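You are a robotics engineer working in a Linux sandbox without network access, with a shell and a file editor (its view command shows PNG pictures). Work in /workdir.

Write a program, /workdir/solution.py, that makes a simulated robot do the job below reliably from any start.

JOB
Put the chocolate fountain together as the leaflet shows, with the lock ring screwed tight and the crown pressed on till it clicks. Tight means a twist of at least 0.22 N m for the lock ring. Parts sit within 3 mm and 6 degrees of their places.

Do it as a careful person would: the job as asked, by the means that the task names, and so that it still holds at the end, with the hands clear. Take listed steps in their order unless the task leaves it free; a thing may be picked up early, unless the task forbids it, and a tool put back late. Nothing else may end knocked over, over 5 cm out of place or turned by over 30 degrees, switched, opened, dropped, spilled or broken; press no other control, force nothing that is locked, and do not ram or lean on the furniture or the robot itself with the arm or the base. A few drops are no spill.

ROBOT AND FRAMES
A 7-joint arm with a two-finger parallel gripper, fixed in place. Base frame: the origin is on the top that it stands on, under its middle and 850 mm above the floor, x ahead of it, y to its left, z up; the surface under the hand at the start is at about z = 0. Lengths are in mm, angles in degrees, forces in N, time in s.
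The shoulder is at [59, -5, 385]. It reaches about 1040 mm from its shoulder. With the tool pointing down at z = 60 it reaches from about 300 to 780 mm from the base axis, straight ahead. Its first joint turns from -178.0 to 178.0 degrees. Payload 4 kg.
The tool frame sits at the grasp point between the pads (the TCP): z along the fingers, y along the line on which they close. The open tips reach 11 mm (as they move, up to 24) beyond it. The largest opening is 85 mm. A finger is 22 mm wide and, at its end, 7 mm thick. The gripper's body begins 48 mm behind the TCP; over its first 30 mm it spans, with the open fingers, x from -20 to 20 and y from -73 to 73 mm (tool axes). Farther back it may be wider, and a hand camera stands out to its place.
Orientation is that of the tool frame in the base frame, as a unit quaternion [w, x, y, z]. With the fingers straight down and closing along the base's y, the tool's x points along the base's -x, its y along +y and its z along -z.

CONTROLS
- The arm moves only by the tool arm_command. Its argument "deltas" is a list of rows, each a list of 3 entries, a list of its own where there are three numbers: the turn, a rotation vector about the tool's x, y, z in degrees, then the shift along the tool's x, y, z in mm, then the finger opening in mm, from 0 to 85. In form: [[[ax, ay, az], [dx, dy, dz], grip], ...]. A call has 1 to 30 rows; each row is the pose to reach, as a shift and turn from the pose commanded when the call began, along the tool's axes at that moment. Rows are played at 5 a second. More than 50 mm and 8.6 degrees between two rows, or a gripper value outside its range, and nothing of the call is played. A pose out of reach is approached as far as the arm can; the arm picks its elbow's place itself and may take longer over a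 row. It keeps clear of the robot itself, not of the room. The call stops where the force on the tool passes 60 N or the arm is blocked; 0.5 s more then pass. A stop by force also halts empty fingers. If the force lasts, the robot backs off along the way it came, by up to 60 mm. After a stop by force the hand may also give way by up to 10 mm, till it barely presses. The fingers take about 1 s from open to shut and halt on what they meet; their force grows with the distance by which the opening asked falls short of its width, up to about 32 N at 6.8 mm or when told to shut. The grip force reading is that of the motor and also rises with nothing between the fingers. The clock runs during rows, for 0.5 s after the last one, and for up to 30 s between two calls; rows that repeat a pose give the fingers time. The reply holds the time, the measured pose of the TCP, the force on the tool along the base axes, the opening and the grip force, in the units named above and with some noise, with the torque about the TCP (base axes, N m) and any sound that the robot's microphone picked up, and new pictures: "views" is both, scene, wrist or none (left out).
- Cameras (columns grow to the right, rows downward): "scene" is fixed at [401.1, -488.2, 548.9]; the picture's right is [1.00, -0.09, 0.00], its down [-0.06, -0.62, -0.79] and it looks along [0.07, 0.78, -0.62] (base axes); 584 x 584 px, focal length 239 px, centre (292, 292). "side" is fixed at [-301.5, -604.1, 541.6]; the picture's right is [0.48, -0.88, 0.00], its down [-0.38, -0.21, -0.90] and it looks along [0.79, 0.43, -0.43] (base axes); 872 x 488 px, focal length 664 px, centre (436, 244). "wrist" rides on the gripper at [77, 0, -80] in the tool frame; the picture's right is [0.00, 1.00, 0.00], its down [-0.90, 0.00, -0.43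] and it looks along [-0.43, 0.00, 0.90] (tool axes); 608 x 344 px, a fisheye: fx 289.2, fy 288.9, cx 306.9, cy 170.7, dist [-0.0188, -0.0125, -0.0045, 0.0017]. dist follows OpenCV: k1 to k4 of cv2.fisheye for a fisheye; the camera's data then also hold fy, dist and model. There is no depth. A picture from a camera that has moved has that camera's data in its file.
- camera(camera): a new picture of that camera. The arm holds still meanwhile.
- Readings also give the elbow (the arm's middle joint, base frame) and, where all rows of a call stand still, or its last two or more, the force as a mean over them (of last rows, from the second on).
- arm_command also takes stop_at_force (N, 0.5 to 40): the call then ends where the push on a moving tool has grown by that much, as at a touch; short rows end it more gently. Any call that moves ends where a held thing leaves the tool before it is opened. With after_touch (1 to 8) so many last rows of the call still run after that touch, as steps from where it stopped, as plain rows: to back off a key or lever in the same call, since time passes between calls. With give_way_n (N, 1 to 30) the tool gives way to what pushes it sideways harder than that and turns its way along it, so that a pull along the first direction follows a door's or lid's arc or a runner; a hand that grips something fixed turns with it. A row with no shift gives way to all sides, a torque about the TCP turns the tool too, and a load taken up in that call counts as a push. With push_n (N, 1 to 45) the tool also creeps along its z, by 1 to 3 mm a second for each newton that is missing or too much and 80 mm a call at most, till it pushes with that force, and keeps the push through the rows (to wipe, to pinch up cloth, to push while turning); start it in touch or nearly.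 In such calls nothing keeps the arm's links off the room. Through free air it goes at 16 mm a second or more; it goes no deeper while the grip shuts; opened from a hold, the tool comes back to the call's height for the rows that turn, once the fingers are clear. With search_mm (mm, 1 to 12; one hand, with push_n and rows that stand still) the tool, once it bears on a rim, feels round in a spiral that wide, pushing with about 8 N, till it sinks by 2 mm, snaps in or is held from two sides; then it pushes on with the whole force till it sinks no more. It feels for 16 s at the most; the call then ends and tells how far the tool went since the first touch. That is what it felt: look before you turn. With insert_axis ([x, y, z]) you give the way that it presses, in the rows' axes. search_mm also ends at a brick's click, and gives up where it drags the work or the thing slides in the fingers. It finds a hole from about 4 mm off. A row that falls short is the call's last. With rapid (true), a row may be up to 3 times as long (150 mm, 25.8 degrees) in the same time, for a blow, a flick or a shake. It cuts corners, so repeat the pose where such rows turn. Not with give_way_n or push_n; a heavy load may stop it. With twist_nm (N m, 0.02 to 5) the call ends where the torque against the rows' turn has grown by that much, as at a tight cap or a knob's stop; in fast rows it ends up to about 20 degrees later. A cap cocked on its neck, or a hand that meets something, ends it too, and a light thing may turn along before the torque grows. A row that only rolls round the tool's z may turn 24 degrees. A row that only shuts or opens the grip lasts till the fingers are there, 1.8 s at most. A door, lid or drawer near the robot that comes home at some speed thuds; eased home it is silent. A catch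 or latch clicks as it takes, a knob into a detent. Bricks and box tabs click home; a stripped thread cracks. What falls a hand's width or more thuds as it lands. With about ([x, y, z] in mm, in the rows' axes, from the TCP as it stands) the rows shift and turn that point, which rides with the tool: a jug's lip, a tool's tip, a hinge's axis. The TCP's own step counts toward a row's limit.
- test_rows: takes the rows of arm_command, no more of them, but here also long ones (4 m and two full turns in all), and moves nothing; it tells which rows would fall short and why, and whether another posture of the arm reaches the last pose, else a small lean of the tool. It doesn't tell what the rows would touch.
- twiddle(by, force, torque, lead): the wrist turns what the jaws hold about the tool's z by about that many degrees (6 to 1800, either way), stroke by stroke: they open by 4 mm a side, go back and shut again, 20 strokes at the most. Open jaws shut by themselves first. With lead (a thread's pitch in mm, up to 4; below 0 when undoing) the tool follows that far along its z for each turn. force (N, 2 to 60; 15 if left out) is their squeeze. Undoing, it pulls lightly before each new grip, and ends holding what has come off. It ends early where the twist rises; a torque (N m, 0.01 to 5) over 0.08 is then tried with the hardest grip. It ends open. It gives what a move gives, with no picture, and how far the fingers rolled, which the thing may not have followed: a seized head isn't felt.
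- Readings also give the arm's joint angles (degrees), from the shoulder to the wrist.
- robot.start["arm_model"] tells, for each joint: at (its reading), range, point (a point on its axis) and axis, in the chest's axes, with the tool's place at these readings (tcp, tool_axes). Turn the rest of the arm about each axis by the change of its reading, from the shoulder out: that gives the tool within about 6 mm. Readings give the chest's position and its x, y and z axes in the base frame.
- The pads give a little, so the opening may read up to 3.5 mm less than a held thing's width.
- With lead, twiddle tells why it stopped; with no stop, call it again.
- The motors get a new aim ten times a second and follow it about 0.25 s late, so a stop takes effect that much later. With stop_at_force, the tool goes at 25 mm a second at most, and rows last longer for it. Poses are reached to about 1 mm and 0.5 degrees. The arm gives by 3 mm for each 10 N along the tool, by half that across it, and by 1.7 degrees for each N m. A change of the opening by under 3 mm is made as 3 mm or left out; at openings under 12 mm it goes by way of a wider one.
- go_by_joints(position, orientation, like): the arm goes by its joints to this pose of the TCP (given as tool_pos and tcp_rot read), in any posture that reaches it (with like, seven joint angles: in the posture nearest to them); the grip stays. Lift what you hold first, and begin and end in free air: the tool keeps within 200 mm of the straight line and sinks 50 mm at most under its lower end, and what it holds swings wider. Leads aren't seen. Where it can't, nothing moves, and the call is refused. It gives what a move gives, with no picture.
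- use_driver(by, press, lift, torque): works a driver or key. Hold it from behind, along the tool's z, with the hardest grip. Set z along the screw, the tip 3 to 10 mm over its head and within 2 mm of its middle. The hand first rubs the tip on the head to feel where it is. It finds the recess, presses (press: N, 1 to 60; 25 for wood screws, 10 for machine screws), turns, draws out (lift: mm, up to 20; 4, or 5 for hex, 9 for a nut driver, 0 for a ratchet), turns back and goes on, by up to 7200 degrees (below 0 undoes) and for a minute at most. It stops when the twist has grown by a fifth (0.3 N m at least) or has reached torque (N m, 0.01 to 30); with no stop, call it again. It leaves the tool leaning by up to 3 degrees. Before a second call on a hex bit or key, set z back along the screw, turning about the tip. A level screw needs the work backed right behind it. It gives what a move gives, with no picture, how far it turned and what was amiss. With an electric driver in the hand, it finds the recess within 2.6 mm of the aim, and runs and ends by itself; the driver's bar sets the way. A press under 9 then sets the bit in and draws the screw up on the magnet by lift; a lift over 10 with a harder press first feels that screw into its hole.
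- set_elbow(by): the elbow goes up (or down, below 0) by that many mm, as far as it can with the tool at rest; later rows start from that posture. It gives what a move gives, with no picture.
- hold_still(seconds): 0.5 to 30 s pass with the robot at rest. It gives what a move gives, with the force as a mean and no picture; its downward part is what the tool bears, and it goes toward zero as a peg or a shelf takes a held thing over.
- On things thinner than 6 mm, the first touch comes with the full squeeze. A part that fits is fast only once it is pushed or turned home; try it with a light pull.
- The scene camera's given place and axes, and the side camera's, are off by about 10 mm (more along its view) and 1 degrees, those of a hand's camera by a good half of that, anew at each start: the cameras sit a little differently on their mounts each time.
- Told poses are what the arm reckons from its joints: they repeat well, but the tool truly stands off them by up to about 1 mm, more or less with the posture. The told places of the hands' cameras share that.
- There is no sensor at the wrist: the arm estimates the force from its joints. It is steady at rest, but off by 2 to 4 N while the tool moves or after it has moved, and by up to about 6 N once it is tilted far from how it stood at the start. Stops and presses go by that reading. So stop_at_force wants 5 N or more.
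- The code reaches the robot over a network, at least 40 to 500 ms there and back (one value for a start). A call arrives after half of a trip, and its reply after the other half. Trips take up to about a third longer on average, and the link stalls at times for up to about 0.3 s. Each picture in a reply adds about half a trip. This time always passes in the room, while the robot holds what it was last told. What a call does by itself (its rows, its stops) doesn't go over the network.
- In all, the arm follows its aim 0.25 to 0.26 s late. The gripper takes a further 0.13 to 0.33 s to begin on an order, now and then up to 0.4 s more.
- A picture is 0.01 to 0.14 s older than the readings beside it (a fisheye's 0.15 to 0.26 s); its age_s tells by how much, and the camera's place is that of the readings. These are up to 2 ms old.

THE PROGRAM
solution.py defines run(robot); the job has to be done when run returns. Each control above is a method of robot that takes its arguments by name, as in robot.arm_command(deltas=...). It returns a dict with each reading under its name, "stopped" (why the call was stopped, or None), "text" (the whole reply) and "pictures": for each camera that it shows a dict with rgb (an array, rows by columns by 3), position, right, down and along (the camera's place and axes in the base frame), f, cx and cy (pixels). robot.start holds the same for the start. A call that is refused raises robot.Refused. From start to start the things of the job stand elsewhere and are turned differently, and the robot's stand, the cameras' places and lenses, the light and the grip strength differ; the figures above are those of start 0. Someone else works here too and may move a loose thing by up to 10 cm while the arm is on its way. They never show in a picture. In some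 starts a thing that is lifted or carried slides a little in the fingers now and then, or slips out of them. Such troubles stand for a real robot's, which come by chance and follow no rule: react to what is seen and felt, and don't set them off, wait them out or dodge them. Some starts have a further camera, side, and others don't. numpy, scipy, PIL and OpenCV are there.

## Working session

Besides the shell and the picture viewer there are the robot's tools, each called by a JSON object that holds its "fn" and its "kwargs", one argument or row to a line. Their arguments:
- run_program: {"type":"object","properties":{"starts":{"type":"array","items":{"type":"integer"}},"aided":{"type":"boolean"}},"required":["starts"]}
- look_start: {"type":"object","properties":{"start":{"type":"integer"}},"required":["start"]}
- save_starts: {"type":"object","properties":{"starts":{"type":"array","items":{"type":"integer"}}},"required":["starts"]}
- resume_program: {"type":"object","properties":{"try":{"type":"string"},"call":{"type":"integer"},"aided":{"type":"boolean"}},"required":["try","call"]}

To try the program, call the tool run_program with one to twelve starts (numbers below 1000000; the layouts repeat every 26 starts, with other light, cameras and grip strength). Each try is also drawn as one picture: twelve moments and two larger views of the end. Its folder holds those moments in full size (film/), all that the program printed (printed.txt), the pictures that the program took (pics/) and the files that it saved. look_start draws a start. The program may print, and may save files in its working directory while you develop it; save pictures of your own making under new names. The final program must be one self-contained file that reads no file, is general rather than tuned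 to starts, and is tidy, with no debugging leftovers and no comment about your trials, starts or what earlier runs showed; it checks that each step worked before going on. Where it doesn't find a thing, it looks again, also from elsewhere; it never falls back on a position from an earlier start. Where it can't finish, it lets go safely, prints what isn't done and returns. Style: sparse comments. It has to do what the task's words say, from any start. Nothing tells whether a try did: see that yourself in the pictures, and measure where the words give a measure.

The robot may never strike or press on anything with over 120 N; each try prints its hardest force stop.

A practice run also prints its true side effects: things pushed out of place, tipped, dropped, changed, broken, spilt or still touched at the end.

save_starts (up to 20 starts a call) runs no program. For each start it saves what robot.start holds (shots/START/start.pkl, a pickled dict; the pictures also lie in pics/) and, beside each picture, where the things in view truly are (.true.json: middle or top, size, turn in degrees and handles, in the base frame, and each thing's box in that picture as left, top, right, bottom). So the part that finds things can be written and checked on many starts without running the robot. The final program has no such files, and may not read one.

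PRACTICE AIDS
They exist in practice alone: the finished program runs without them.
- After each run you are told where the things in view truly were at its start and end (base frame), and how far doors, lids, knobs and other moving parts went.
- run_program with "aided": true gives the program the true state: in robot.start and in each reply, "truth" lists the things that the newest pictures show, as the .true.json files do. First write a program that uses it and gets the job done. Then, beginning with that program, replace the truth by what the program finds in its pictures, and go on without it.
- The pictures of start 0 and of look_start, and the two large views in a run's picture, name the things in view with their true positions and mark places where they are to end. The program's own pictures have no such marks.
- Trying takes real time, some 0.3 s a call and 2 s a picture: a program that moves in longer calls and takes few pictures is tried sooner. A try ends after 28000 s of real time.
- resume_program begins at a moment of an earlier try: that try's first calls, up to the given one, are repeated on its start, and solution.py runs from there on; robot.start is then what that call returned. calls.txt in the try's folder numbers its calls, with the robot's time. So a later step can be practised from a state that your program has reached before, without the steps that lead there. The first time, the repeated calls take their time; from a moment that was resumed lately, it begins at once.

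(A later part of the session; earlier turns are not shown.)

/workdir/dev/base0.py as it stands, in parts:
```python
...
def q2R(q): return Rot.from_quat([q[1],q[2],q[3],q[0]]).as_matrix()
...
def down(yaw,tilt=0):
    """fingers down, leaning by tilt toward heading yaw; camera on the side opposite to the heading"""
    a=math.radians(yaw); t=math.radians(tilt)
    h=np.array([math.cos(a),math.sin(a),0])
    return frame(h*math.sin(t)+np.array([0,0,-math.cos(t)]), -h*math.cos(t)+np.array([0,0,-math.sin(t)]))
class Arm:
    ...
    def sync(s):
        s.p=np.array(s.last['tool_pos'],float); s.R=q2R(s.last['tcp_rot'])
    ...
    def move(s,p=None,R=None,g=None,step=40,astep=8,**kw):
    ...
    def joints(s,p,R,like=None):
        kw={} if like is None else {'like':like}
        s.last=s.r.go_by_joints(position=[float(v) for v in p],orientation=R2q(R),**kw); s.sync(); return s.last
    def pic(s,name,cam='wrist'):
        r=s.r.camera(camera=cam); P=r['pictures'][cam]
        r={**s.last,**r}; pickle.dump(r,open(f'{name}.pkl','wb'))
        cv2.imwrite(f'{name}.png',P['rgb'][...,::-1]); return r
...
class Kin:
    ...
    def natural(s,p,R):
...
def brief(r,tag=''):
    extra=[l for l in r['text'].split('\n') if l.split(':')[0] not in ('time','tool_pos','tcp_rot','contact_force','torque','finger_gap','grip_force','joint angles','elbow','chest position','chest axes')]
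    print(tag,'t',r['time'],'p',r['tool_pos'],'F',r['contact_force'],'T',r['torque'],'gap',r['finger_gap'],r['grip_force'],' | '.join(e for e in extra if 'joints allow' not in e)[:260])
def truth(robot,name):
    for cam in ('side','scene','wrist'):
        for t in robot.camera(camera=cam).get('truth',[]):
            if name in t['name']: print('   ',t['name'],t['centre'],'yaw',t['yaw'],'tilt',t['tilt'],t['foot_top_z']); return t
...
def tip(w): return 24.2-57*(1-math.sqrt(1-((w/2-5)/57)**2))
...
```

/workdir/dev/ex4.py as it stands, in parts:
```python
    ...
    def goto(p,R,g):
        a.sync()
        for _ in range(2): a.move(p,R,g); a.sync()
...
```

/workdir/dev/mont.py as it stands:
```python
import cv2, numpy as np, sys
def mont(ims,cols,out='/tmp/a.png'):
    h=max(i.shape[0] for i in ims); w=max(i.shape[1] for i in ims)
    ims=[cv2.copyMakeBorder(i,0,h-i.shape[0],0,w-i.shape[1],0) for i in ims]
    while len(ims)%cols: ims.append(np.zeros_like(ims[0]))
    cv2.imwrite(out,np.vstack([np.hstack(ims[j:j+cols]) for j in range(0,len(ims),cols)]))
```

{"fn": "resume_program", "kwargs": {
  "try": "009_start0",
  "call": 54,
  "aided": true
}}

```text
start 0: the program ran to its end; ended at 180 s after 54 calls; force stops 0; side effects: none; picture: runs/010_start0/film.png
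truly, at the start (base frame, mm): fountain base middle [436.0, -216.0, 48.0], turned -3.0 degrees; fountain basin middle [244.0, -194.0, 18.0], turned 3.0 degrees; fountain auger middle [100.0, -263.0, 78.0], turned 0.0 degrees; fountain column middle [100.0, -173.0, 80.0], turned 0.0 degrees; large fountain tier middle [623.0, -203.0, 18.0], turned 5.0 degrees; medium fountain tier middle [796.0, -299.0, 16.0], turned 49.0 degrees; small fountain tier middle [712.0, 51.0, 14.0], turned 169.0 degrees; lock ring middle [533.0, -74.0, 8.0], turned -160.0 degrees; fountain crown middle [767.0, -184.0, 12.0], turned -83.0 degrees; fountain leaflet middle [392.0, 107.0, 133.0], turned 0.0 degrees
truly, at the end (base frame, mm): fountain base middle [436.0, -217.0, 48.0], turned -21.0 degrees; fountain basin middle [437.0, -214.0, 88.0], turned -14.0 degrees; fountain auger middle [100.0, -263.0, 78.0], turned 0.0 degrees; fountain column middle [100.0, -173.0, 80.0], turned 0.0 degrees; large fountain tier middle [623.0, -203.0, 18.0], turned 5.0 degrees; medium fountain tier middle [796.0, -299.0, 16.0], turned 49.0 degrees; small fountain tier middle [712.0, 51.0, 14.0], turned 169.0 degrees; lock ring middle [438.0, -214.0, 80.0], turned 173.0 degrees; fountain crown middle [767.0, -184.0, 12.0], turned -83.0 degrees; fountain leaflet middle [392.0, 107.0, 133.0], turned 0.0 degrees; cake pillar middle [27.0, -213.0, 70.0], turned 0.0 degrees; yellow sugar rose middle [6.0, -273.0, 30.0], turned 0.0 degrees
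0 0.0 Tz -0.28 F [-0.7, -3.9, 0.6] ring -164.0 base -4.0 [436.0, -216.0] basin 3.0
-3 -3.2 Tz -0.06 F [2.7, 0.4, 0.7] ring -161.0 base -3.0 [436.0, -216.0] basin 3.0
-6 -6.2 Tz -0.16 F [2.6, -1.1, 0.9] ring -158.0 base -3.0 [436.0, -216.0] basin 3.0
-9 -9.2 Tz 0.0 F [1.8, 1.2, 0.4] ring -155.0 base -3.0 [436.0, -216.0] basin 3.0
-6 -6.1 Tz -0.05 F [-1.4, -3.5, 1.3] ring -158.0 base -3.0 [436.0, -216.0] basin 3.0
-3 -3.1 Tz -0.02 F [2.9, -0.4, -0.1] ring -161.0 base -3.0 [436.0, -216.0] basin 3.0
0 -0.1 Tz 0.16 F [2.7, 1.9, 0.3] ring -164.0 base -4.0 [436.0, -216.0] basin 3.0
2 1.6 Tz 0.06 F [-1.4, -4.5, 0.1] ring -166.0 base -4.0 [436.0, -216.0] basin 3.0
4 3.6 Tz -0.13 F [-1.3, -3.8, 0.7] ring -168.0 base -5.0 [436.0, -216.0] basin 2.0
6 5.4 Tz 0.23 F [0.0, -1.0, 0.6] ring -169.0 base -6.0 [436.0, -216.0] basin 0.0
8 7.3 Tz -0.11 F [-3.2, -4.1, -0.6] ring -171.0 base -8.0 [435.0, -216.0] basin -1.0
10 9.4 Tz 0.3 F [-0.9, 0.1, -0.5] ring -173.0 base -9.0 [436.0, -216.0] basin -2.0
12 11.5 Tz 0.15 F [3.6, -1.6, -2.8] ring -175.0 base -11.0 [436.0, -217.0] basin -4.0
14 13.6 Tz 0.11 F [-0.2, -4.5, 1.1] ring -177.0 base -13.0 [435.0, -216.0] basin -6.0
16 15.4 Tz 0.25 F [-1.2, -5.0, -0.4] ring -179.0 base -14.0 [435.0, -216.0] basin -7.0
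20 19.6 Tz 0.34 F [-1.6, -2.1, 0.6] ring 177.0 base -18.0 [435.0, -216.0] basin -11.0
24 23.7 Tz 0.04 F [0.4, -4.0, -0.6] ring 173.0 base -21.0 [435.0, -217.0] basin -14.0
open 23.6 Tz 0.0 F [-0.8, -0.5, -0.1] ring 173.0 base -21.0 [436.0, -217.0] basin -14.0
```

```bash
cd /workdir/dev && cat > ex5.py <<'EOF'
def run(robot):
    a=Arm(robot); a.grip=70
    a.move(a.p+Z*1.5)
    R=a.R.copy(); p=a.p.copy()
    a.move(g=0)
    def st(tag):
        rs=[robot.hold_still(seconds=0.5) for _ in range(10)]; T={t['name']:t for t in robot.camera(camera='side')['truth']}
        tz=[r['torque'][2] for r in rs]
        print(tag, round(np.mean([Rot.from_matrix(R.T@q2R(r['tcp_rot'])).as_rotvec(degrees=True)[2] for r in rs]),2),'Tz',round(np.mean(tz),2),round(np.std(tz),2),'F',np.mean([r['contact_force'] for r in rs],0).round(1),'z',rs[-1]['tool_pos'][2],'ring',T['lock ring']['yaw'],'base',T['fountain base']['yaw'],[l for l in a.last['text'].split('\n') if 'sound' in l or 'crack' in l or 'heard' in l])
    st(0)
    a.move(p,R@Rot.from_euler('z',-6,degrees=True).as_matrix()); st(-6)
    p=p-Z*7
    for k in [-6,-3,0,2,4,6,8,10,12,15,18,21,24,28,32]:
        a.move(p,R@Rot.from_euler('z',k,degrees=True).as_matrix()); st(k)
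    a.move(p+Z*7); a.move(g=70); st('open')
EOF
cat base0.py ex5.py > ../solution.py
```

```text
(no output)
```

{"fn": "resume_program", "kwargs": {
  "try": "009_start0",
  "call": 54,
  "aided": true
}}

```text
start 0: the program ran to its end; ended at 358 s after 218 calls; force stops 0; side effects: none; picture: runs/011_start0/film.png
truly, at the start (base frame, mm): fountain base middle [436.0, -216.0, 48.0], turned -3.0 degrees; fountain basin middle [244.0, -194.0, 18.0], turned 3.0 degrees; fountain auger middle [100.0, -263.0, 78.0], turned 0.0 degrees; fountain column middle [100.0, -173.0, 80.0], turned 0.0 degrees; large fountain tier middle [623.0, -203.0, 18.0], turned 5.0 degrees; medium fountain tier middle [796.0, -299.0, 16.0], turned 49.0 degrees; small fountain tier middle [712.0, 51.0, 14.0], turned 169.0 degrees; lock ring middle [533.0, -74.0, 8.0], turned -160.0 degrees; fountain crown middle [767.0, -184.0, 12.0], turned -83.0 degrees; fountain leaflet middle [392.0, 107.0, 133.0], turned 0.0 degrees
truly, at the end (base frame, mm): fountain base middle [436.0, -216.0, 48.0], turned -10.0 degrees; fountain basin middle [437.0, -213.0, 88.0], turned -3.0 degrees; fountain auger middle [100.0, -263.0, 78.0], turned 0.0 degrees; fountain column middle [100.0, -173.0, 80.0], turned 0.0 degrees; large fountain tier middle [623.0, -203.0, 18.0], turned 5.0 degrees; medium fountain tier middle [796.0, -299.0, 16.0], turned 49.0 degrees; small fountain tier middle [712.0, 51.0, 14.0], turned 169.0 degrees; lock ring middle [437.0, -212.0, 80.0], turned -176.0 degrees; fountain crown middle [767.0, -184.0, 12.0], turned -83.0 degrees; fountain leaflet middle [392.0, 107.0, 133.0], turned 0.0 degrees; cake pillar middle [27.0, -213.0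, 70.0], turned 0.0 degrees; yellow sugar rose middle [6.0, -273.0, 30.0], turned 0.0 degrees
0 -0.04 Tz -0.06 0.13 F [ 1.2 -1.8  0.6] z 97.3 ring -164.0 base -4.0 []
-6 -6.23 Tz 0.01 0.04 F [ 0.3 -0.6  0.8] z 97.3 ring -158.0 base -4.0 []
-6 -6.23 Tz -0.02 0.08 F [-2.9  0.5 13.4] z 97.2 ring -158.0 base -4.0 []
-3 -3.17 Tz -0.01 0.05 F [-3.2  2.6 14.1] z 96.3 ring -161.0 base -4.0 []
0 -0.34 Tz 0.17 0.15 F [-1.9 -1.2 11. ] z 95.8 ring -164.0 base -4.0 []
2 1.56 Tz 0.01 0.32 F [-1.1 -0.5 10.5] z 94.2 ring -166.0 base -4.0 []
4 3.31 Tz 0.07 0.36 F [ 0.8 -1.2  4.5] z 92.9 ring -167.0 base -3.0 []
6 5.25 Tz 0.22 0.46 F [-0.6 -0.2  4.7] z 93.2 ring -169.0 base -4.0 []
8 7.17 Tz 0.28 0.49 F [-1.1 -0.1  5.6] z 93.1 ring -171.0 base -6.0 []
10 8.72 Tz 0.74 0.09 F [-2.3 -1.2  5. ] z 93.3 ring -171.0 base -6.0 []
12 10.44 Tz 0.6 0.29 F [-3.5 -0.9  6.1] z 93.2 ring -172.0 base -7.0 []
15 13.23 Tz 0.87 0.14 F [-3.9  0.6  6.8] z 93.1 ring -174.0 base -8.0 []
18 16.44 Tz 0.55 0.14 F [-2.9  1.5  6.6] z 93.0 ring -175.0 base -9.0 []
21 19.62 Tz 0.53 0.18 F [-2.8  0.8  6.8] z 92.9 ring -175.0 base -9.0 []
24 22.81 Tz 0.48 0.17 F [-3.2  1.7  6.3] z 92.8 ring -175.0 base -9.0 []
28 26.82 Tz 0.47 0.19 F [-3.6  0.8  6. ] z 92.8 ring -175.0 base -9.0 []
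32 31.12 Tz 0.29 0.17 F [-4.4  2.2  6.9] z 92.9 ring -175.0 base -9.0 []
open 31.78 Tz -0.08 0.01 F [-0.  -1.6 -0.4] z 93.2 ring -176.0 base -10.0 []
```

```bash
cd /workdir/dev && cat > ex5.py <<'EOF'
def run(robot):
    a=Arm(robot); a.grip=70
    T={t['name']:t for t in robot.camera(camera='side')['truth']}
    a.move([a.p[0],a.p[1],96.5])
    R=a.R.copy(); p=a.p.copy()
    def st(tag):
        rs=[robot.hold_still(seconds=0.5) for _ in range(4)]; T={t['name']:t for t in robot.camera(camera='side')['truth']}
        tz=[r['torque'][2] for r in rs]
        print(tag, round(np.mean([Rot.from_matrix(R.T@q2R(r['tcp_rot'])).as_rotvec(degrees=True)[2] for r in rs])-tag,2),'Tz',round(np.mean(tz),2),round(np.std(tz),2),'F',np.mean([r['contact_force'] for r in rs],0).round(1),rs[-1]['grip_force'],'ring',T['lock ring']['yaw'],'base',T['fountain base']['yaw'],T['lock ring']['yaw']-T['fountain base']['yaw'])
    st(0)
    a.move(g=54)
    for k in [0,-1,-2,-3,-4,-5,-6,-8,-10,-12,-15,-18,-21]:
        a.move(p,R@Rot.from_euler('z',k,degrees=True).as_matrix()); st(k)
    a.move(g=70); st(k)
EOF
cat base0.py ex5.py > ../solution.py; tail -1 ../runs/011_start0/calls.txt
```

```text
272 358.4 s camera
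```

{"fn": "resume_program", "kwargs": {
  "try": "009_start0",
  "call": 56,
  "aided": true
}}

```text
start 0: the program ran to its end; ended at 237 s after 92 calls; force stops 0; side effects: none; picture: runs/012_start0/film.png
truly, at the start (base frame, mm): fountain base middle [436.0, -216.0, 48.0], turned -3.0 degrees; fountain basin middle [244.0, -194.0, 18.0], turned 3.0 degrees; fountain auger middle [100.0, -263.0, 78.0], turned 0.0 degrees; fountain column middle [100.0, -173.0, 80.0], turned 0.0 degrees; large fountain tier middle [623.0, -203.0, 18.0], turned 5.0 degrees; medium fountain tier middle [796.0, -299.0, 16.0], turned 49.0 degrees; small fountain tier middle [712.0, 51.0, 14.0], turned 169.0 degrees; lock ring middle [533.0, -74.0, 8.0], turned -160.0 degrees; fountain crown middle [767.0, -184.0, 12.0], turned -83.0 degrees; fountain leaflet middle [392.0, 107.0, 133.0], turned 0.0 degrees
truly, at the end (base frame, mm): fountain base middle [436.0, -215.0, 48.0], turned -7.0 degrees; fountain basin middle [437.0, -212.0, 88.0], turned 0.0 degrees; fountain auger middle [100.0, -263.0, 78.0], turned 0.0 degrees; fountain column middle [100.0, -173.0, 80.0], turned 0.0 degrees; large fountain tier middle [623.0, -203.0, 18.0], turned 5.0 degrees; medium fountain tier middle [796.0, -299.0, 16.0], turned 49.0 degrees; small fountain tier middle [712.0, 51.0, 14.0], turned 169.0 degrees; lock ring middle [437.0, -212.0, 80.0], turned -150.0 degrees; fountain crown middle [767.0, -184.0, 12.0], turned -83.0 degrees; fountain leaflet middle [392.0, 107.0, 133.0], turned 0.0 degrees; cake pillar middle [27.0, -213.0, 70.0], turned 0.0 degrees; yellow sugar rose middle [6.0, -273.0, 30.0], turned 0.0 degrees
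0 0.0 Tz 0.01 0.0 F [0.3 0.1 0.1] 0.0 ring -171.0 base -7.0 -164.0
0 -0.0 Tz -0.07 0.28 F [0.4 0.4 0.2] 18.0 ring -171.0 base -7.0 -164.0
-1 0.31 Tz -0.19 0.14 F [0.2 0.6 0.1] 18.1 ring -170.0 base -7.0 -163.0
-2 0.74 Tz -0.32 0.15 F [-2.3  0.8  0.5] 18.2 ring -170.0 base -7.0 -163.0
-3 0.51 Tz -0.27 0.14 F [ 0.8 -0.3  0.2] 18.3 ring -169.0 base -7.0 -162.0
-4 -0.18 Tz -0.06 0.14 F [-0.3  0.7  0.6] 17.9 ring -167.0 base -7.0 -160.0
-5 0.07 Tz 0.03 0.07 F [ 0.9 -0.1  0.4] 18.2 ring -166.0 base -7.0 -159.0
-6 0.07 Tz -0.01 0.01 F [ 0.2 -0.9 -0.6] 17.9 ring -165.0 base -7.0 -158.0
-8 -0.02 Tz -0.15 0.03 F [ 0.7 -0.8 -0.4] 17.9 ring -163.0 base -7.0 -156.0
-10 -0.14 Tz -0.1 0.07 F [ 0.5 -1.3 -0.7] 17.6 ring -161.0 base -7.0 -154.0
-12 -0.27 Tz -0.02 0.04 F [0.8 1.3 0.1] 17.8 ring -159.0 base -7.0 -152.0
-15 -0.02 Tz 0.0 0.05 F [ 1.1 -0.6 -0.6] 18.0 ring -156.0 base -7.0 -149.0
-18 -0.02 Tz -0.08 0.04 F [ 0.9 -0.  -0.6] 17.6 ring -153.0 base -7.0 -146.0
-21 -0.13 Tz -0.06 0.01 F [ 0.4 -0.4 -0.6] 17.9 ring -150.0 base -7.0 -143.0
-21 -0.13 Tz -0.18 0.01 F [ 0.7 -0.1  1.3] 0.1 ring -150.0 base -7.0 -143.0
```

{"fn": "resume_program", "kwargs": {
  "try": "011_start0",
  "call": 270,
  "aided": true
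}}

```text
start 0: the program ran to its end; ended at 440 s after 92 calls; force stops 0; side effects: none; picture: runs/013_start0/film.png
truly, at the start (base frame, mm): fountain base middle [436.0, -216.0, 48.0], turned -3.0 degrees; fountain basin middle [244.0, -194.0, 18.0], turned 3.0 degrees; fountain auger middle [100.0, -263.0, 78.0], turned 0.0 degrees; fountain column middle [100.0, -173.0, 80.0], turned 0.0 degrees; large fountain tier middle [623.0, -203.0, 18.0], turned 5.0 degrees; medium fountain tier middle [796.0, -299.0, 16.0], turned 49.0 degrees; small fountain tier middle [712.0, 51.0, 14.0], turned 169.0 degrees; lock ring middle [533.0, -74.0, 8.0], turned -160.0 degrees; fountain crown middle [767.0, -184.0, 12.0], turned -83.0 degrees; fountain leaflet middle [392.0, 107.0, 133.0], turned 0.0 degrees
truly, at the end (base frame, mm): fountain base middle [436.0, -216.0, 48.0], turned -9.0 degrees; fountain basin middle [437.0, -213.0, 88.0], turned -2.0 degrees; fountain auger middle [100.0, -263.0, 78.0], turned 0.0 degrees; fountain column middle [100.0, -173.0, 80.0], turned 0.0 degrees; large fountain tier middle [623.0, -203.0, 18.0], turned 5.0 degrees; medium fountain tier middle [796.0, -299.0, 16.0], turned 49.0 degrees; small fountain tier middle [712.0, 51.0, 14.0], turned 169.0 degrees; lock ring middle [437.0, -212.0, 80.0], turned -175.0 degrees; fountain crown middle [767.0, -184.0, 12.0], turned -83.0 degrees; fountain leaflet middle [392.0, 107.0, 133.0], turned 0.0 degrees; cake pillar middle [27.0, -213.0, 70.0], turned 0.0 degrees; yellow sugar rose middle [6.0, -273.0, 30.0], turned 0.0 degrees
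0 0.14 Tz 0.04 0.0 F [-0.4  0.2 -1.6] 0.0 ring -176.0 base -10.0 -166.0
0 0.14 Tz 0.02 0.16 F [-0.5  0.3 -0.9] 17.9 ring -176.0 base -10.0 -166.0
-1 0.6 Tz -0.21 0.11 F [ 0.3 -0.1 -1.1] 17.6 ring -176.0 base -10.0 -166.0
-2 0.53 Tz -0.4 0.12 F [ 1.1 -0.8 -1.4] 17.9 ring -176.0 base -9.0 -167.0
-3 0.5 Tz -0.32 0.08 F [ 1.  -0.8 -1.2] 18.1 ring -175.0 base -9.0 -166.0
-4 0.56 Tz -0.23 0.16 F [ 1.4 -0.9 -1.3] 18.3 ring -175.0 base -9.0 -166.0
-5 0.55 Tz -0.43 0.17 F [ 2.6 -0.3 -1.2] 18.3 ring -175.0 base -9.0 -166.0
-6 0.61 Tz -0.39 0.09 F [ 2.4 -0.8 -1.3] 18.5 ring -175.0 base -9.0 -166.0
-8 0.55 Tz -0.28 0.12 F [ 1.  -0.6 -0.2] 18.6 ring -175.0 base -9.0 -166.0
-10 0.21 Tz -0.16 0.12 F [-0.2 -0.2 -0. ] 18.0 ring -175.0 base -9.0 -166.0
-12 0.46 Tz -0.39 0.11 F [ 1.  -0.2 -0. ] 17.7 ring -175.0 base -9.0 -166.0
-15 0.16 Tz -0.18 0.11 F [-1.1 -0.4 -0.4] 16.7 ring -175.0 base -9.0 -166.0
-18 0.04 Tz -0.02 0.12 F [ 1.3 -0.8  0.2] 18.1 ring -175.0 base -9.0 -166.0
-21 0.18 Tz -0.02 0.15 F [ 3.5 -1.2  0.8] 18.5 ring -175.0 base -9.0 -166.0
-21 0.01 Tz 0.06 0.01 F [ 0.6 -0.4  1.2] 0.2 ring -175.0 base -9.0 -166.0
```

```bash
cd /workdir/dev && cat > ex6.py <<'EOF'
def run(robot):
    a=Arm(robot); K=Kin(robot.start); a.grip=70
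    B=np.array([437.2,-211.7,0])
    a.move(a.p+Z*150); a.pic('a_ring')
    def press(p,tag,name,seat):
        brief(a.move(p,step=4,stop_at_force=6),tag); truth(robot,name); a.pic(tag+'_t')
        if a.last['tool_pos'][2]>seat+3:
            a.last=robot.arm_command(deltas=[[[0,0,0],[0,0,0],0]]*3,push_n=8,search_mm=4,insert_axis=(a.R.T@-Z).tolist()); a.sync(); brief(a.last,'search'); truth(robot,name)
    # auger
    c=np.array([100,-263.,0]); R=down(120); off=Z*(123+24)
    p=c+off+Z*120; a.joints(p,R,like=K.natural(p,R).tolist()); a.pic('a0')
    a.goto(c+off+Z*45,R,30); a.pic('a1'); a.goto(c+off-Z*0+Z*8,R,30); a.pic('a2'); off=off+Z*8-Z*8
    brief(a.move(g=0),'shut'); a.pic('a3'); a.move(c+Z*290,step=15); a.pic('a4'); truth(robot,'auger')
    a.move(B+Z*290,down(160)); a.goto(B+Z*255); a.pic('a5'); truth(robot,'auger')
    press(B+Z*200,'a6','auger',220)
    a.move(g=40); truth(robot,'auger'); a.move(B+Z*330); a.pic('a7')
    # column
    c=np.array([100,-173.,0]); R=down(120,20); G=Z*137; off=G-R[:,2]*8
    p=c+off+Z*130; a.joints(p,R,like=K.natural(p,R).tolist()); a.pic('c0')
    a.goto(c+off-R[:,2]*60,R,55); a.pic('c1'); a.goto(c+off,R,55); a.pic('c2')
    brief(a.move(g=0),'shut'); a.pic('c3'); a.move(c+off+Z*80,step=15); a.pic('c4'); truth(robot,'column')
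    R=down(160,20); off=G-Z*8-R[:,2]*8
    a.move(np.array([300,-200,0])+off+Z*240,R); a.goto(B+off+Z*240); a.pic('c5'); a.goto(B+off+Z*222); a.pic('c6'); truth(robot,'column')
    press(B+off+Z*70,'c7','column',off[2]+81)
    a.move(g=55); truth(robot,'column'); a.move(a.p-R[:,2]*100); a.pic('c8')
EOF
cat base0.py ex6.py > ../solution.py
```

```text
(no output)
```

{"fn": "resume_program", "kwargs": {
  "try": "009_start0",
  "call": 56,
  "aided": true
}}

```text
start 0: the program ran to its end; ended at 227 s after 58 calls; force stops 0; side effects: none; picture: runs/014_start0/film.png
truly, at the start (base frame, mm): fountain base middle [436.0, -216.0, 48.0], turned -3.0 degrees; fountain basin middle [244.0, -194.0, 18.0], turned 3.0 degrees; fountain auger middle [100.0, -263.0, 78.0], turned 0.0 degrees; fountain column middle [100.0, -173.0, 80.0], turned 0.0 degrees; large fountain tier middle [623.0, -203.0, 18.0], turned 5.0 degrees; medium fountain tier middle [796.0, -299.0, 16.0], turned 49.0 degrees; small fountain tier middle [712.0, 51.0, 14.0], turned 169.0 degrees; lock ring middle [533.0, -74.0, 8.0], turned -160.0 degrees; fountain crown middle [767.0, -184.0, 12.0], turned -83.0 degrees; fountain leaflet middle [392.0, 107.0, 133.0], turned 0.0 degrees
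truly, at the end (base frame, mm): fountain base middle [436.0, -216.0, 48.0], turned -7.0 degrees; fountain basin middle [437.0, -212.0, 88.0], turned 0.0 degrees; fountain auger middle [436.0, -211.0, 148.0], turned 46.0 degrees; fountain column middle [437.0, -212.0, 150.0], turned 40.0 degrees; large fountain tier middle [623.0, -203.0, 18.0], turned 5.0 degrees; medium fountain tier middle [796.0, -299.0, 16.0], turned 49.0 degrees; small fountain tier middle [712.0, 51.0, 14.0], turned 169.0 degrees; lock ring middle [437.0, -212.0, 80.0], turned -171.0 degrees; fountain crown middle [767.0, -184.0, 12.0], turned -83.0 degrees; fountain leaflet middle [392.0, 107.0, 133.0], turned 0.0 degrees
shut t 167.4 p [100.3, -263.3, 156.4] F [0.2, -0.2, 3.4] T [0.15, -0.25, 0.03] gap 10.8 31.5 mean force: [0.22, -0.73, 2.45]
    fountain auger [100.0, -263.0, 211.0] yaw 1.0 tilt 0 [141.0, 281.0]
    fountain auger [437.0, -212.0, 175.0] yaw 41.0 tilt 0 [105.0, 245.0]
a6 t 177.1 p [437.4, -212.0, 230.3] F [-0.5, 0.3, 2.1] T [0.04, -0.28, 0.04] gap 10.8 31.7 stopped in row 8: the force on the tool changed by as much as was asked; the commanded pose now lies on the row's line, as far along as the tool got
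    fountain auger [437.0, -212.0, 148.0] yaw 42.0 tilt 0 [78.0, 218.0]
search t 194.6 p [438.1, -211.8, 228.9] F [-1.4, -0.5, 8.1] T [-0.03, -0.14, -0.06] gap 10.8 31.8 mean force: [-0.29, 0.23, 7.76] | the tool went since the first touch: [-0.1, 0.2, -1.5]
    fountain auger [437.0, -212.0, 148.0] yaw 46.0 tilt 0 [78.0, 218.0]
    fountain auger [437.0, -212.0, 148.0] yaw 46.0 tilt 0 [78.0, 218.0]
shut t 206.5 p [101.5, -175.1, 144.9] F [0.8, 0.2, 2.1] T [0.01, -0.08, -0.13] gap 31.9 31.6 mean force: [1.05, 0.37, 1.77]
    fountain column [100.0, -173.0, 160.0] yaw 0.0 tilt 0 [88.0, 232.0]
    fountain column [437.0, -211.0, 294.0] yaw 40.0 tilt 0 [221.0, 366.0]
c7 t 224.1 p [439.3, -212.7, 214.8] F [0.3, 0.1, 2.4] T [-0.02, -0.34, -0.11] gap 31.9 31.7 stopped in row 9: the force on the tool changed by as much as was asked; the commanded pose now lies on the row's line, as far along as the tool got
    fountain column [437.0, -212.0, 150.0] yaw 40.0 tilt 0 [78.0, 222.0]
    fountain column [437.0, -212.0, 150.0] yaw 40.0 tilt 0 [78.0, 222.0]
```

```bash
cd /workdir/runs/014_start0; tail -2 calls.txt; python3 -c "
import sys; sys.path.insert(0,'/workdir/dev')
from mont import *
N='a_ring a1 a4 a5 a7 c1 c4 c5 c6 c8'.split()
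ims=[cv2.imread(f'{n}.png')[:,115:500] for n in N]
mont(ims,5)
"
```

```text
113 227.2 s arm_command
114 227.3 s camera
```

View /tmp/a.png

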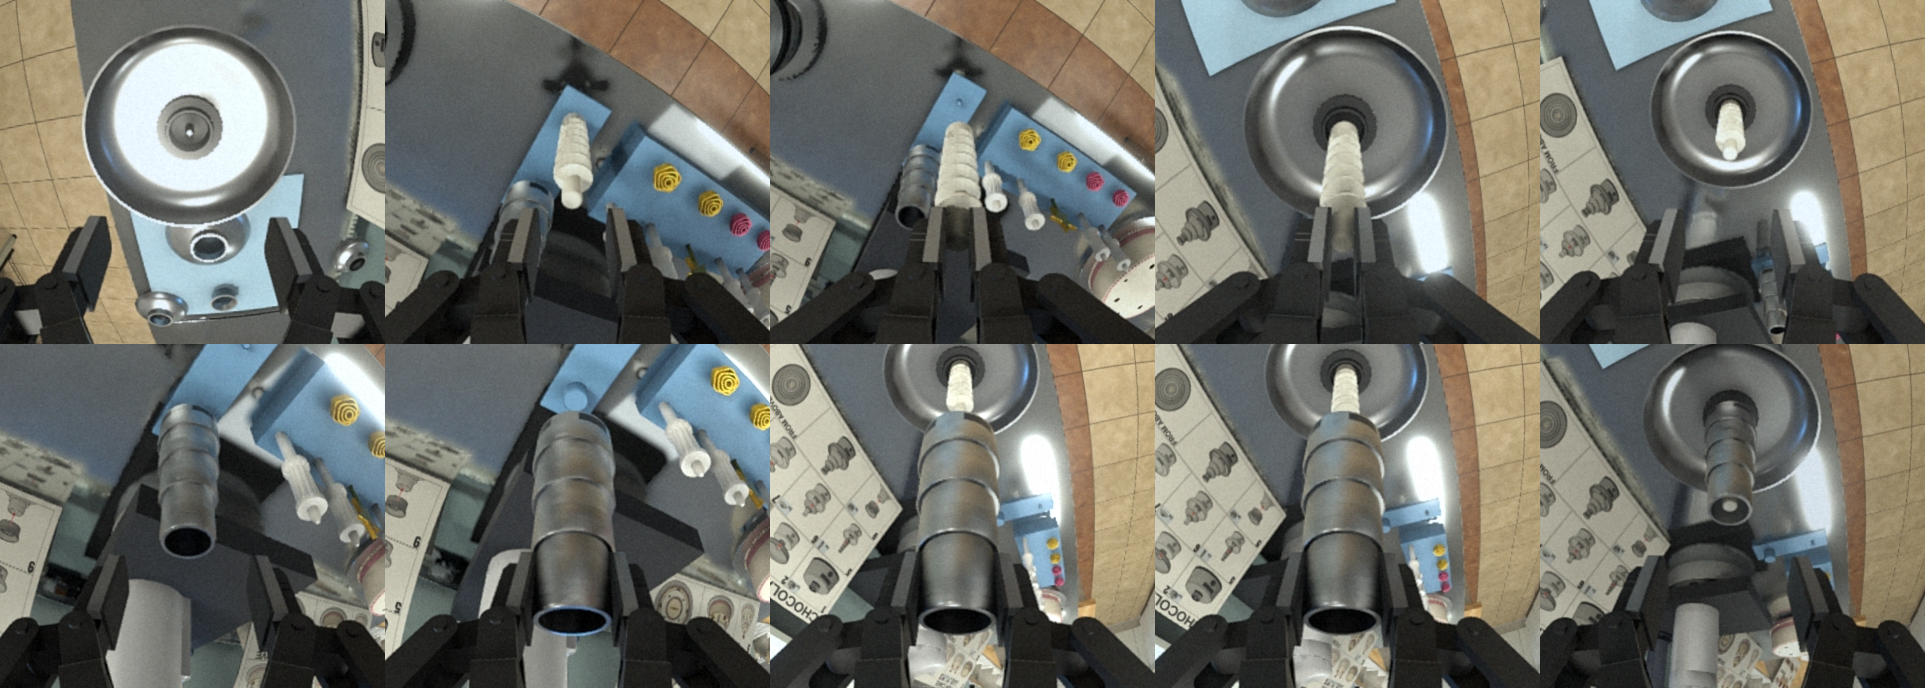

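```bash
cd /workdir/dev && cat > ex7.py <<'EOF'
def run(robot):
    a=Arm(robot); K=Kin(robot.start); a.grip=55
    B=np.array([437.2,-211.7,0])
    a.move(a.p+Z*60)
    def press(p,tag,name,seat):
        brief(a.move(p,step=4,stop_at_force=6),tag); truth(robot,name); a.pic(tag+'_t')
        if a.last['tool_pos'][2]>seat+5:
            a.last=robot.arm_command(deltas=[[[0,0,0],[0,0,0],0]]*3,push_n=8,search_mm=4,insert_axis=(a.R.T@-Z).tolist()); a.sync(); brief(a.last,'search'); truth(robot,name)
    for name,c,w,zc,seat in (('large',(622.6,-203.2,2),52,20,127),('medium',(795.7,-299,1.5),46,17,160),('small',(711.7,51.1,0),40,15,191)):
        c=np.array(c); az=math.degrees(math.atan2(c[1],c[0]-60))
        R=down(az+180,-45) if name!='small' else down(az+180+35,-45)
        off=Z*1.5-R@np.array([-11,0,tip(w)]); t=name[0]
        p=c+Z*zc+off; up=np.array([p[0],p[1],330]); a.move([a.p[0],a.p[1],330]); a.joints(up,R,like=K.natural(up,R).tolist())
        a.goto(p+Z*50,R,w+20); a.pic(t+'0'); a.goto(p,R); a.pic(t+'1')
        brief(a.move(g=0),'shut'); a.move(up,step=20); a.pic(t+'2'); truth(robot,name)
        R=down(150,-45); off=Z*1.5-R@np.array([-11,0,tip(w)])
        a.move(B+off+Z*300,R); a.goto(B+off+Z*250); a.pic(t+'3'); a.goto(B+off+Z*228); a.pic(t+'4'); truth(robot,name)
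        press(B+off+Z*(seat-5),t+'5',name,seat+off[2])
        a.move(g=w+20); truth(robot,name); a.move(a.p-R[:,2]*80); a.pic(t+'6')
    c=np.array([766.3,-184.4,2]); R=down(165,-12); off=Z*5-R@np.array([0,0,tip(48)])
    p=c+off; up=np.array([p[0],p[1],300]); a.move([a.p[0],a.p[1],300]); a.joints(up,R,like=K.natural(up,R).tolist())
    a.goto(p+Z*50,R,66); a.pic('k0'); a.goto(p,R); a.pic('k1')
    brief(a.move(g=0),'shut'); a.move(up,step=20); a.pic('k2'); truth(robot,'crown')
    a.move(B+off+Z*280); a.goto(B+off+Z*228); a.pic('k3')
    brief(a.move(B+off+Z*205,step=2,stop_at_force=6),'touch'); truth(robot,'crown'); a.pic('k4')
EOF
cat base0.py ex7.py > ../solution.py
```

```text
(no output)
```

{"fn": "resume_program", "kwargs": {
  "try": "014_start0",
  "call": 114,
  "aided": true
}}

```text
start 0: the program ran to its end; ended at 389 s after 108 calls; force stops 0; side effects: cf crown is still touched; picture: runs/015_start0/film.png
truly, at the start (base frame, mm): fountain base middle [436.0, -216.0, 48.0], turned -3.0 degrees; fountain basin middle [244.0, -194.0, 18.0], turned 3.0 degrees; fountain auger middle [100.0, -263.0, 78.0], turned 0.0 degrees; fountain column middle [100.0, -173.0, 80.0], turned 0.0 degrees; large fountain tier middle [623.0, -203.0, 18.0], turned 5.0 degrees; medium fountain tier middle [796.0, -299.0, 16.0], turned 49.0 degrees; small fountain tier middle [712.0, 51.0, 14.0], turned 169.0 degrees; lock ring middle [533.0, -74.0, 8.0], turned -160.0 degrees; fountain crown middle [767.0, -184.0, 12.0], turned -83.0 degrees; fountain leaflet middle [392.0, 107.0, 133.0], turned 0.0 degrees
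truly, at the end (base frame, mm): fountain base middle [436.0, -215.0, 48.0], turned -7.0 degrees; fountain basin middle [437.0, -212.0, 88.0], turned 0.0 degrees; fountain auger middle [437.0, -211.0, 148.0], turned 63.0 degrees; fountain column middle [437.0, -211.0, 150.0], turned 39.0 degrees; large fountain tier middle [623.0, -203.0, 18.0], turned 5.0 degrees; medium fountain tier middle [438.0, -211.0, 160.0], turned 36.0 degrees; small fountain tier middle [497.0, -230.0, 96.0], turned 10.0 degrees; lock ring middle [437.0, -211.0, 80.0], turned -171.0 degrees; fountain crown middle [438.0, -212.0, 223.0], turned -84.0 degrees; fountain leaflet middle [392.0, 107.0, 133.0], turned 0.0 degrees; cake pillar middle [27.0, -213.0, 70.0], turned 0.0 degrees
286.0, 318.0]
    medium fountain tier [439.0, -212.0, 243.0] yaw 43.0 tilt 2 [226.0, 259.0]
m5 t 302.7 p [433.5, -208.9, 262.5] F [-1.3, -1.3, 0.8] T [0.26, -0.09, 0.15] gap 43.9 29.0 out of reach, approached as far as the arm can: row 3 (row 3: joint 4 at its end (1 is at the shoulder); short by 5.0 mm and 0.0 degrees) | stops so far: 1
    medium fountain tier [439.0, -212.0, 231.0] yaw 45.0 tilt 3 [213.0, 248.0]
search t 315.6 p [434.7, -209.8, 256.3] F [-0.6, -1.0, 0.5] T [0.25, -0.12, 0.23] gap 43.9 28.3 mean force: [-0.67, -1.09, 0.35] | out of reach, approached as far as the arm can: row 3 (row 3: joint 4 at its end (1 is at the shoulder); short by 0.0 mm and 0.0 degrees) | stops so far: 1
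    medium fountain tier [440.0, -213.0, 224.0] yaw 45.0 tilt 3 [206.0, 243.0]
    medium fountain tier [437.0, -211.0, 160.0] yaw 36.0 tilt 0 [145.0, 174.0]
shut t 331.7 p [705.7, 46.3, 39.7] F [0.7, -1.0, 0.8] T [0.31, -0.12, 0.01] gap 39.1 32.0 mean force: [0.68, -0.89, 0.92] | stops so far: 1
    small fountain tier [711.0, 50.0, 304.0] yaw 169.0 tilt 0 [291.0, 318.0]
    small fountain tier [439.0, -215.0, 256.0] yaw 100.0 tilt 1 [242.0, 270.0]
s5 t 344.6 p [434.0, -211.4, 275.3] F [-1.6, -2.0, 1.2] T [0.44, -0.19, 0.35] gap 39.1 31.5 out of reach, approached as far as the arm can: row 3 (row 3: joint 4, 5, 7 at its end (1 is at the shoulder); short by 5.0 mm and 0.0 degrees) | stops so far: 1
    small fountain tier [440.0, -215.0, 249.0] yaw 100.0 tilt 1 [235.0, 263.0]
search t 357.5 p [434.7, -212.3, 269.5] F [-0.4, -1.7, 0.7] T [0.3, 0.02, 0.06] gap 39.1 31.9 mean force: [-0.38, -1.59, 0.86] | out of reach, approached as far as the arm can: row 2, 3 (row 2: joint 4, 5, 7 at its end (1 is at the shoulder); short by 0.0 mm and 0.0 degrees) | stops so far: 1
    small fountain tier [441.0, -216.0, 243.0] yaw 100.0 tilt 1 [229.0, 258.0]
    small fountain tier [497.0, -229.0, 97.0] yaw 14.0 tilt 131 [51.0, 142.0]
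shut t 377.5 p [761.4, -182.8, 27.2] F [0.3, -1.3, -0.3] T [0.4, -0.2, -0.09] gap 47.3 30.9 mean force: [0.19, -1.22, -0.08] | stops so far: 1
    fountain crown [768.0, -184.0, 285.0] yaw -83.0 tilt 0 [275.0, 295.0]
touch t 388.3 p [432.7, -210.5, 238.5] F [-1.3, -0.1, 1.0] T [0.19, -0.33, -0.06] gap 47.3 31.0 stops so far: 1 | stopped in row 11: the force on the tool changed by as much as was asked; the commanded pose now lies on the row's line, as far along as the tool got
    fountain crown [438.0, -212.0, 223.0] yaw -84.0 tilt 1 [213.0, 234.0]
```

```bash
cd /workdir/runs/015_start0; head -12 printed.txt | cut -c1-260; tail -4 calls.txt; python3 -c "
import sys; sys.path.insert(0,'/workdir/dev')
from mont import *
N='l0 l1 m0 m2 m3 m4 s1 k1 k3 k4'.split()
ims=[cv2.imread(f'{n}.png')[:,115:500] for n in N]
mont(ims,5)
"
```

```text
shut t 242.8 p [630.5, -189.3, 60.4] F [2.0, 2.0, 4.1] T [0.34, 0.36, -0.44] gap 0.0 25.5 mean force: [1.86, 1.6, 3.5] | stops so far: 1
    large fountain tier [623.0, -203.0, 18.0] yaw 5.0 tilt 0 [2.0, 34.0]
    large fountain tier [623.0, -203.0, 18.0] yaw 5.0 tilt 0 [2.0, 34.0]
l5 t 255.2 p [436.6, -212.3, 257.0] F [0.3, -0.8, 1.6] T [0.31, -0.04, 0.08] gap 0.0 25.6 stops so far: 1
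    large fountain tier [623.0, -203.0, 18.0] yaw 5.0 tilt 0 [2.0, 34.0]
search t 268.1 p [437.7, -213.3, 255.1] F [-0.9, -0.2, 1.1] T [0.21, -0.21, 0.09] gap 0.0 25.7 mean force: [-0.78, -0.24, 0.91] | out of reach, approached as far as the arm can: row 1, 2, 3 (row 1: joint 4 at its end (1 is at the shoulder); short by 0.0 mm and
    large fountain tier [623.0, -203.0, 18.0] yaw 5.0 tilt 0 [2.0, 34.0]
    large fountain tier [623.0, -203.0, 18.0] yaw 5.0 tilt 0 [2.0, 34.0]
shut t 287.0 p [788.2, -296.3, 42.9] F [-0.1, -1.5, 0.4] T [0.28, -0.15, 0.14] gap 44.9 30.6 mean force: [-0.07, -1.03, 0.14] | stops so far: 1
    medium fountain tier [797.0, -299.0, 302.0] yaw 52.0 tilt 1 [286.0, 318.0]
    medium fountain tier [439.0, -212.0, 243.0] yaw 43.0 tilt 2 [226.0, 259.0]
m5 t 302.7 p [433.5, -208.9, 262.5] F [-1.3, -1.3, 0.8] T [0.26, -0.09, 0.15] gap 43.9 29.0 out of reach, approached as far as the arm can: row 3 (row 3: joint 4 at its end (1 is at the shoulder); short by 5.0 mm and 0.0 degrees) | stops so far: 1
219 385.6 s camera
220 388.3 s arm_command
221 388.4 s camera
222 388.6 s camera
```

View /tmp/a.png

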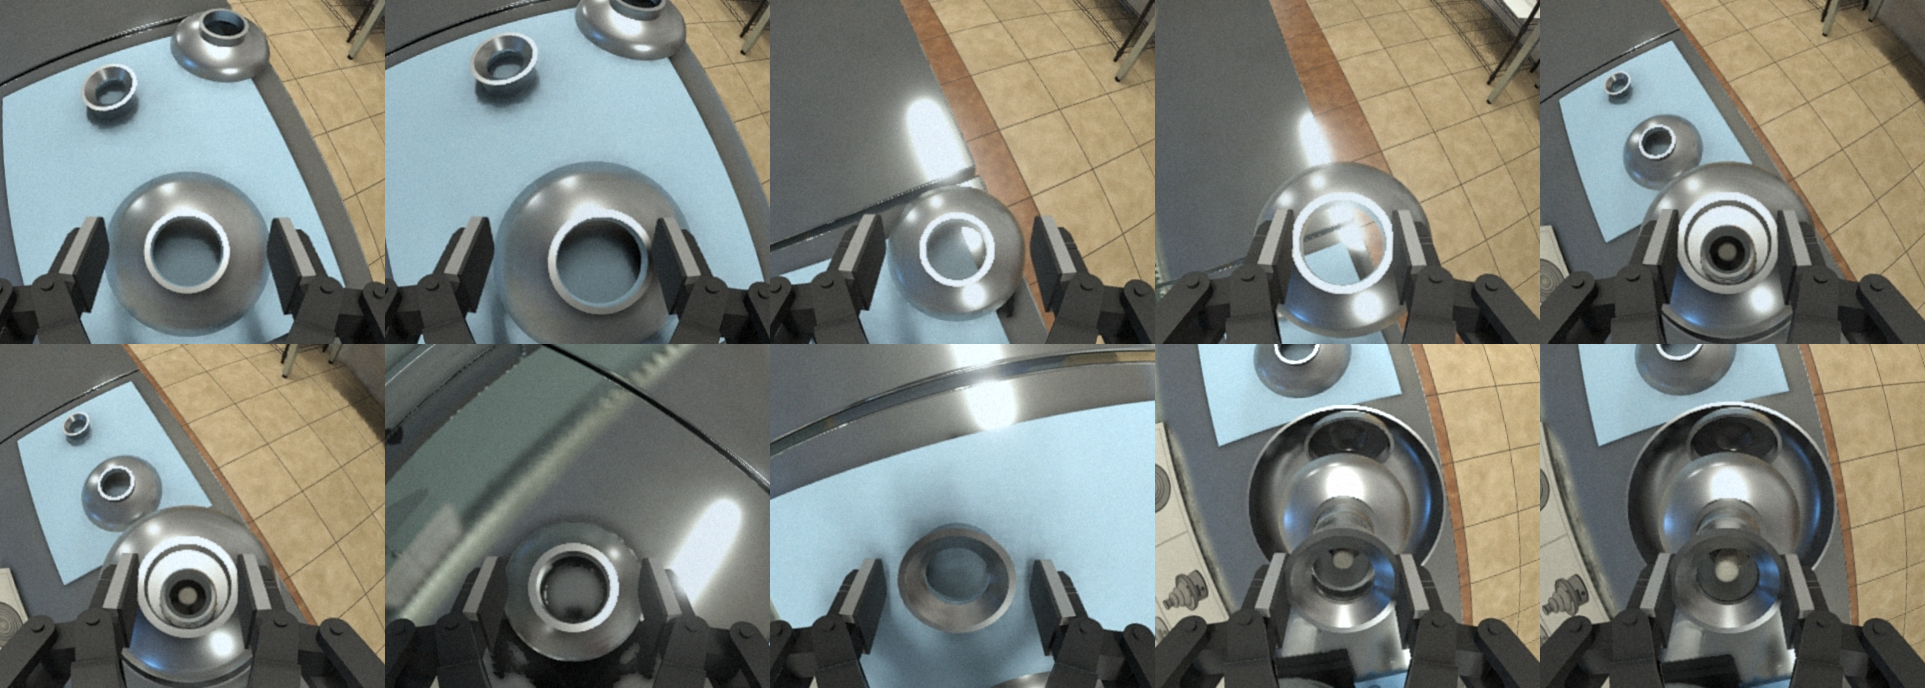

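```bash
cd /workdir/dev && cat > ex8.py <<'EOF'
def run(robot):
    a=Arm(robot); K=Kin(robot.start); a.grip=0
    for k in range(9):
        r=a.move(a.p-Z*1.5); brief(r,k); truth(robot,'crown')
        if r['contact_force'][2]>40: break
    print(r['text'])
    print(r.keys())
EOF
cat base0.py ex8.py > ../solution.py; grep -v camera ../runs/015_start0/calls.txt | sed -n 64,76p
```

```text
108 224.3 s arm_command
111 226.0 s arm_command
113 227.4 s arm_command
115 228.5 s arm_command
116 229.3 s arm_command
117 235.3 s go_by_joints
118 237.4 s arm_command
119 238.2 s arm_command
121 239.6 s arm_command
122 240.8 s arm_command
124 242.8 s arm_command
125 246.2 s arm_command
128 248.1 s arm_command
```

{"fn": "resume_program", "kwargs": {
  "try": "015_start0",
  "call": 220,
  "aided": true
}}

```text
start 0: the program ran to its end; ended at 399 s after 18 calls; force stops 2, the hardest at 73 N; side effects: cf crown is still touched; picture: runs/016_start0/film.png
truly, at the start (base frame, mm): fountain base middle [436.0, -216.0, 48.0], turned -3.0 degrees; fountain basin middle [244.0, -194.0, 18.0], turned 3.0 degrees; fountain auger middle [100.0, -263.0, 78.0], turned 0.0 degrees; fountain column middle [100.0, -173.0, 80.0], turned 0.0 degrees; large fountain tier middle [623.0, -203.0, 18.0], turned 5.0 degrees; medium fountain tier middle [796.0, -299.0, 16.0], turned 49.0 degrees; small fountain tier middle [712.0, 51.0, 14.0], turned 169.0 degrees; lock ring middle [533.0, -74.0, 8.0], turned -160.0 degrees; fountain crown middle [767.0, -184.0, 12.0], turned -83.0 degrees; fountain leaflet middle [392.0, 107.0, 133.0], turned 0.0 degrees
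truly, at the end (base frame, mm): fountain base middle [415.0, -223.0, 48.0], turned -11.0 degrees; fountain basin middle [416.0, -219.0, 88.0], turned -4.0 degrees; fountain auger middle [395.0, -231.0, 153.0], turned 22.0 degrees; fountain column middle [396.0, -231.0, 153.0], turned 18.0 degrees; large fountain tier middle [623.0, -203.0, 18.0], turned 5.0 degrees; medium fountain tier middle [392.0, -233.0, 161.0], turned 45.0 degrees; small fountain tier middle [712.0, 51.0, 14.0], turned 175.0 degrees; lock ring middle [416.0, -219.0, 80.0], turned -175.0 degrees; fountain crown middle [437.0, -212.0, 201.0], turned -84.0 degrees; fountain leaflet middle [392.0, 107.0, 133.0], turned 0.0 degrees; cake pillar middle [27.0, -213.0, 70.0], turned 0.0 degrees
.3, -0.6, 0.8] T [0.36, -0.14, 0.05] gap 47.3 31.1 stops so far: 3, the hardest at 73 N
    fountain crown [437.0, -212.0, 214.0] yaw -83.0 tilt 0 [204.0, 224.0]
1 t 391.8 p [432.6, -210.8, 227.4] F [-0.4, -0.6, 0.9] T [0.42, -0.19, -0.05] gap 47.3 30.8 stops so far: 3, the hardest at 73 N
    fountain crown [437.0, -212.0, 212.0] yaw -84.0 tilt 0 [202.0, 222.0]
2 t 392.8 p [432.4, -210.5, 225.8] F [-0.2, -0.3, 1.3] T [0.33, -0.15, -0.07] gap 47.3 31.7 stops so far: 3, the hardest at 73 N
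    fountain crown [437.0, -212.0, 211.0] yaw -84.0 tilt 0 [201.0, 221.0]
3 t 393.7 p [432.4, -210.4, 224.3] F [-1.0, -0.6, 2.3] T [0.36, -0.3, -0.02] gap 47.3 31.9 stops so far: 3, the hardest at 73 N
    fountain crown [437.0, -212.0, 209.0] yaw -84.0 tilt 0 [199.0, 219.0]
4 t 394.7 p [432.4, -210.5, 223.0] F [-1.7, -0.4, 2.0] T [0.37, -0.37, -0.1] gap 47.3 31.4 stops so far: 3, the hardest at 73 N
    fountain crown [437.0, -212.0, 207.0] yaw -84.0 tilt 0 [197.0, 217.0]
5 t 395.7 p [432.5, -210.6, 221.3] F [-0.7, -0.6, 1.8] T [0.37, -0.32, 0.02] gap 47.3 31.8 stops so far: 3, the hardest at 73 N
    fountain crown [437.0, -212.0, 206.0] yaw -84.0 tilt 0 [196.0, 216.0]
6 t 396.6 p [432.7, -210.6, 219.9] F [-0.2, -0.1, 1.0] T [0.23, -0.26, -0.06] gap 47.3 31.3 stops so far: 3, the hardest at 73 N
    fountain crown [437.0, -212.0, 205.0] yaw -84.0 tilt 0 [195.0, 215.0]
7 t 397.6 p [432.6, -210.6, 217.5] F [-0.6, -0.4, 0.1] T [0.26, -0.29, -0.04] gap 47.3 31.5 stops so far: 3, the hardest at 73 N
    fountain crown [437.0, -212.0, 202.0] yaw -84.0 tilt 0 [192.0, 212.0]
8 t 398.5 p [432.5, -210.6, 215.9] F [0.2, -0.1, 1.1] T [0.18, -0.17, -0.02] gap 47.3 31.0 stops so far: 3, the hardest at 73 N
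    fountain crown [437.0, -212.0, 201.0] yaw -84.0 tilt 0 [191.0, 211.0]
time: 398.5
tool_pos: [432.5, -210.6, 215.9]
tcp_rot: [0.011, 0.986, -0.131, 0.104]
contact_force: [0.2, -0.1, 1.1]
torque: [0.18, -0.17, -0.02]
finger_gap: 47.3
grip_force: 31.0
joint angles: [-33.8, 24.5, -1.9, 117.9, -6.7, 26.3, 22.8]
elbow: [202.0, -102.0, 767.9]
joints allow a turn about the tool's z of: [260.0, -220.0]
chest position: [0.0, 0.0, 384.8]
chest axes: [[1.0, 0.0, 0.0], [0.0, 1.0, 0.0], [0.0, 0.0, 1.0]]
stops so far: 3, the hardest at 73 N
dict_keys(['stopped', 'text', 'time', 'tool_pos', 'tcp_rot', 'contact_force', 'torque', 'finger_gap', 'grip_force', 'joint angles', 'elbow', "joints allow a turn about the tool's z of", 'chest position', 'chest axes', 'stops so far', 'truth', 'pictures'])
```

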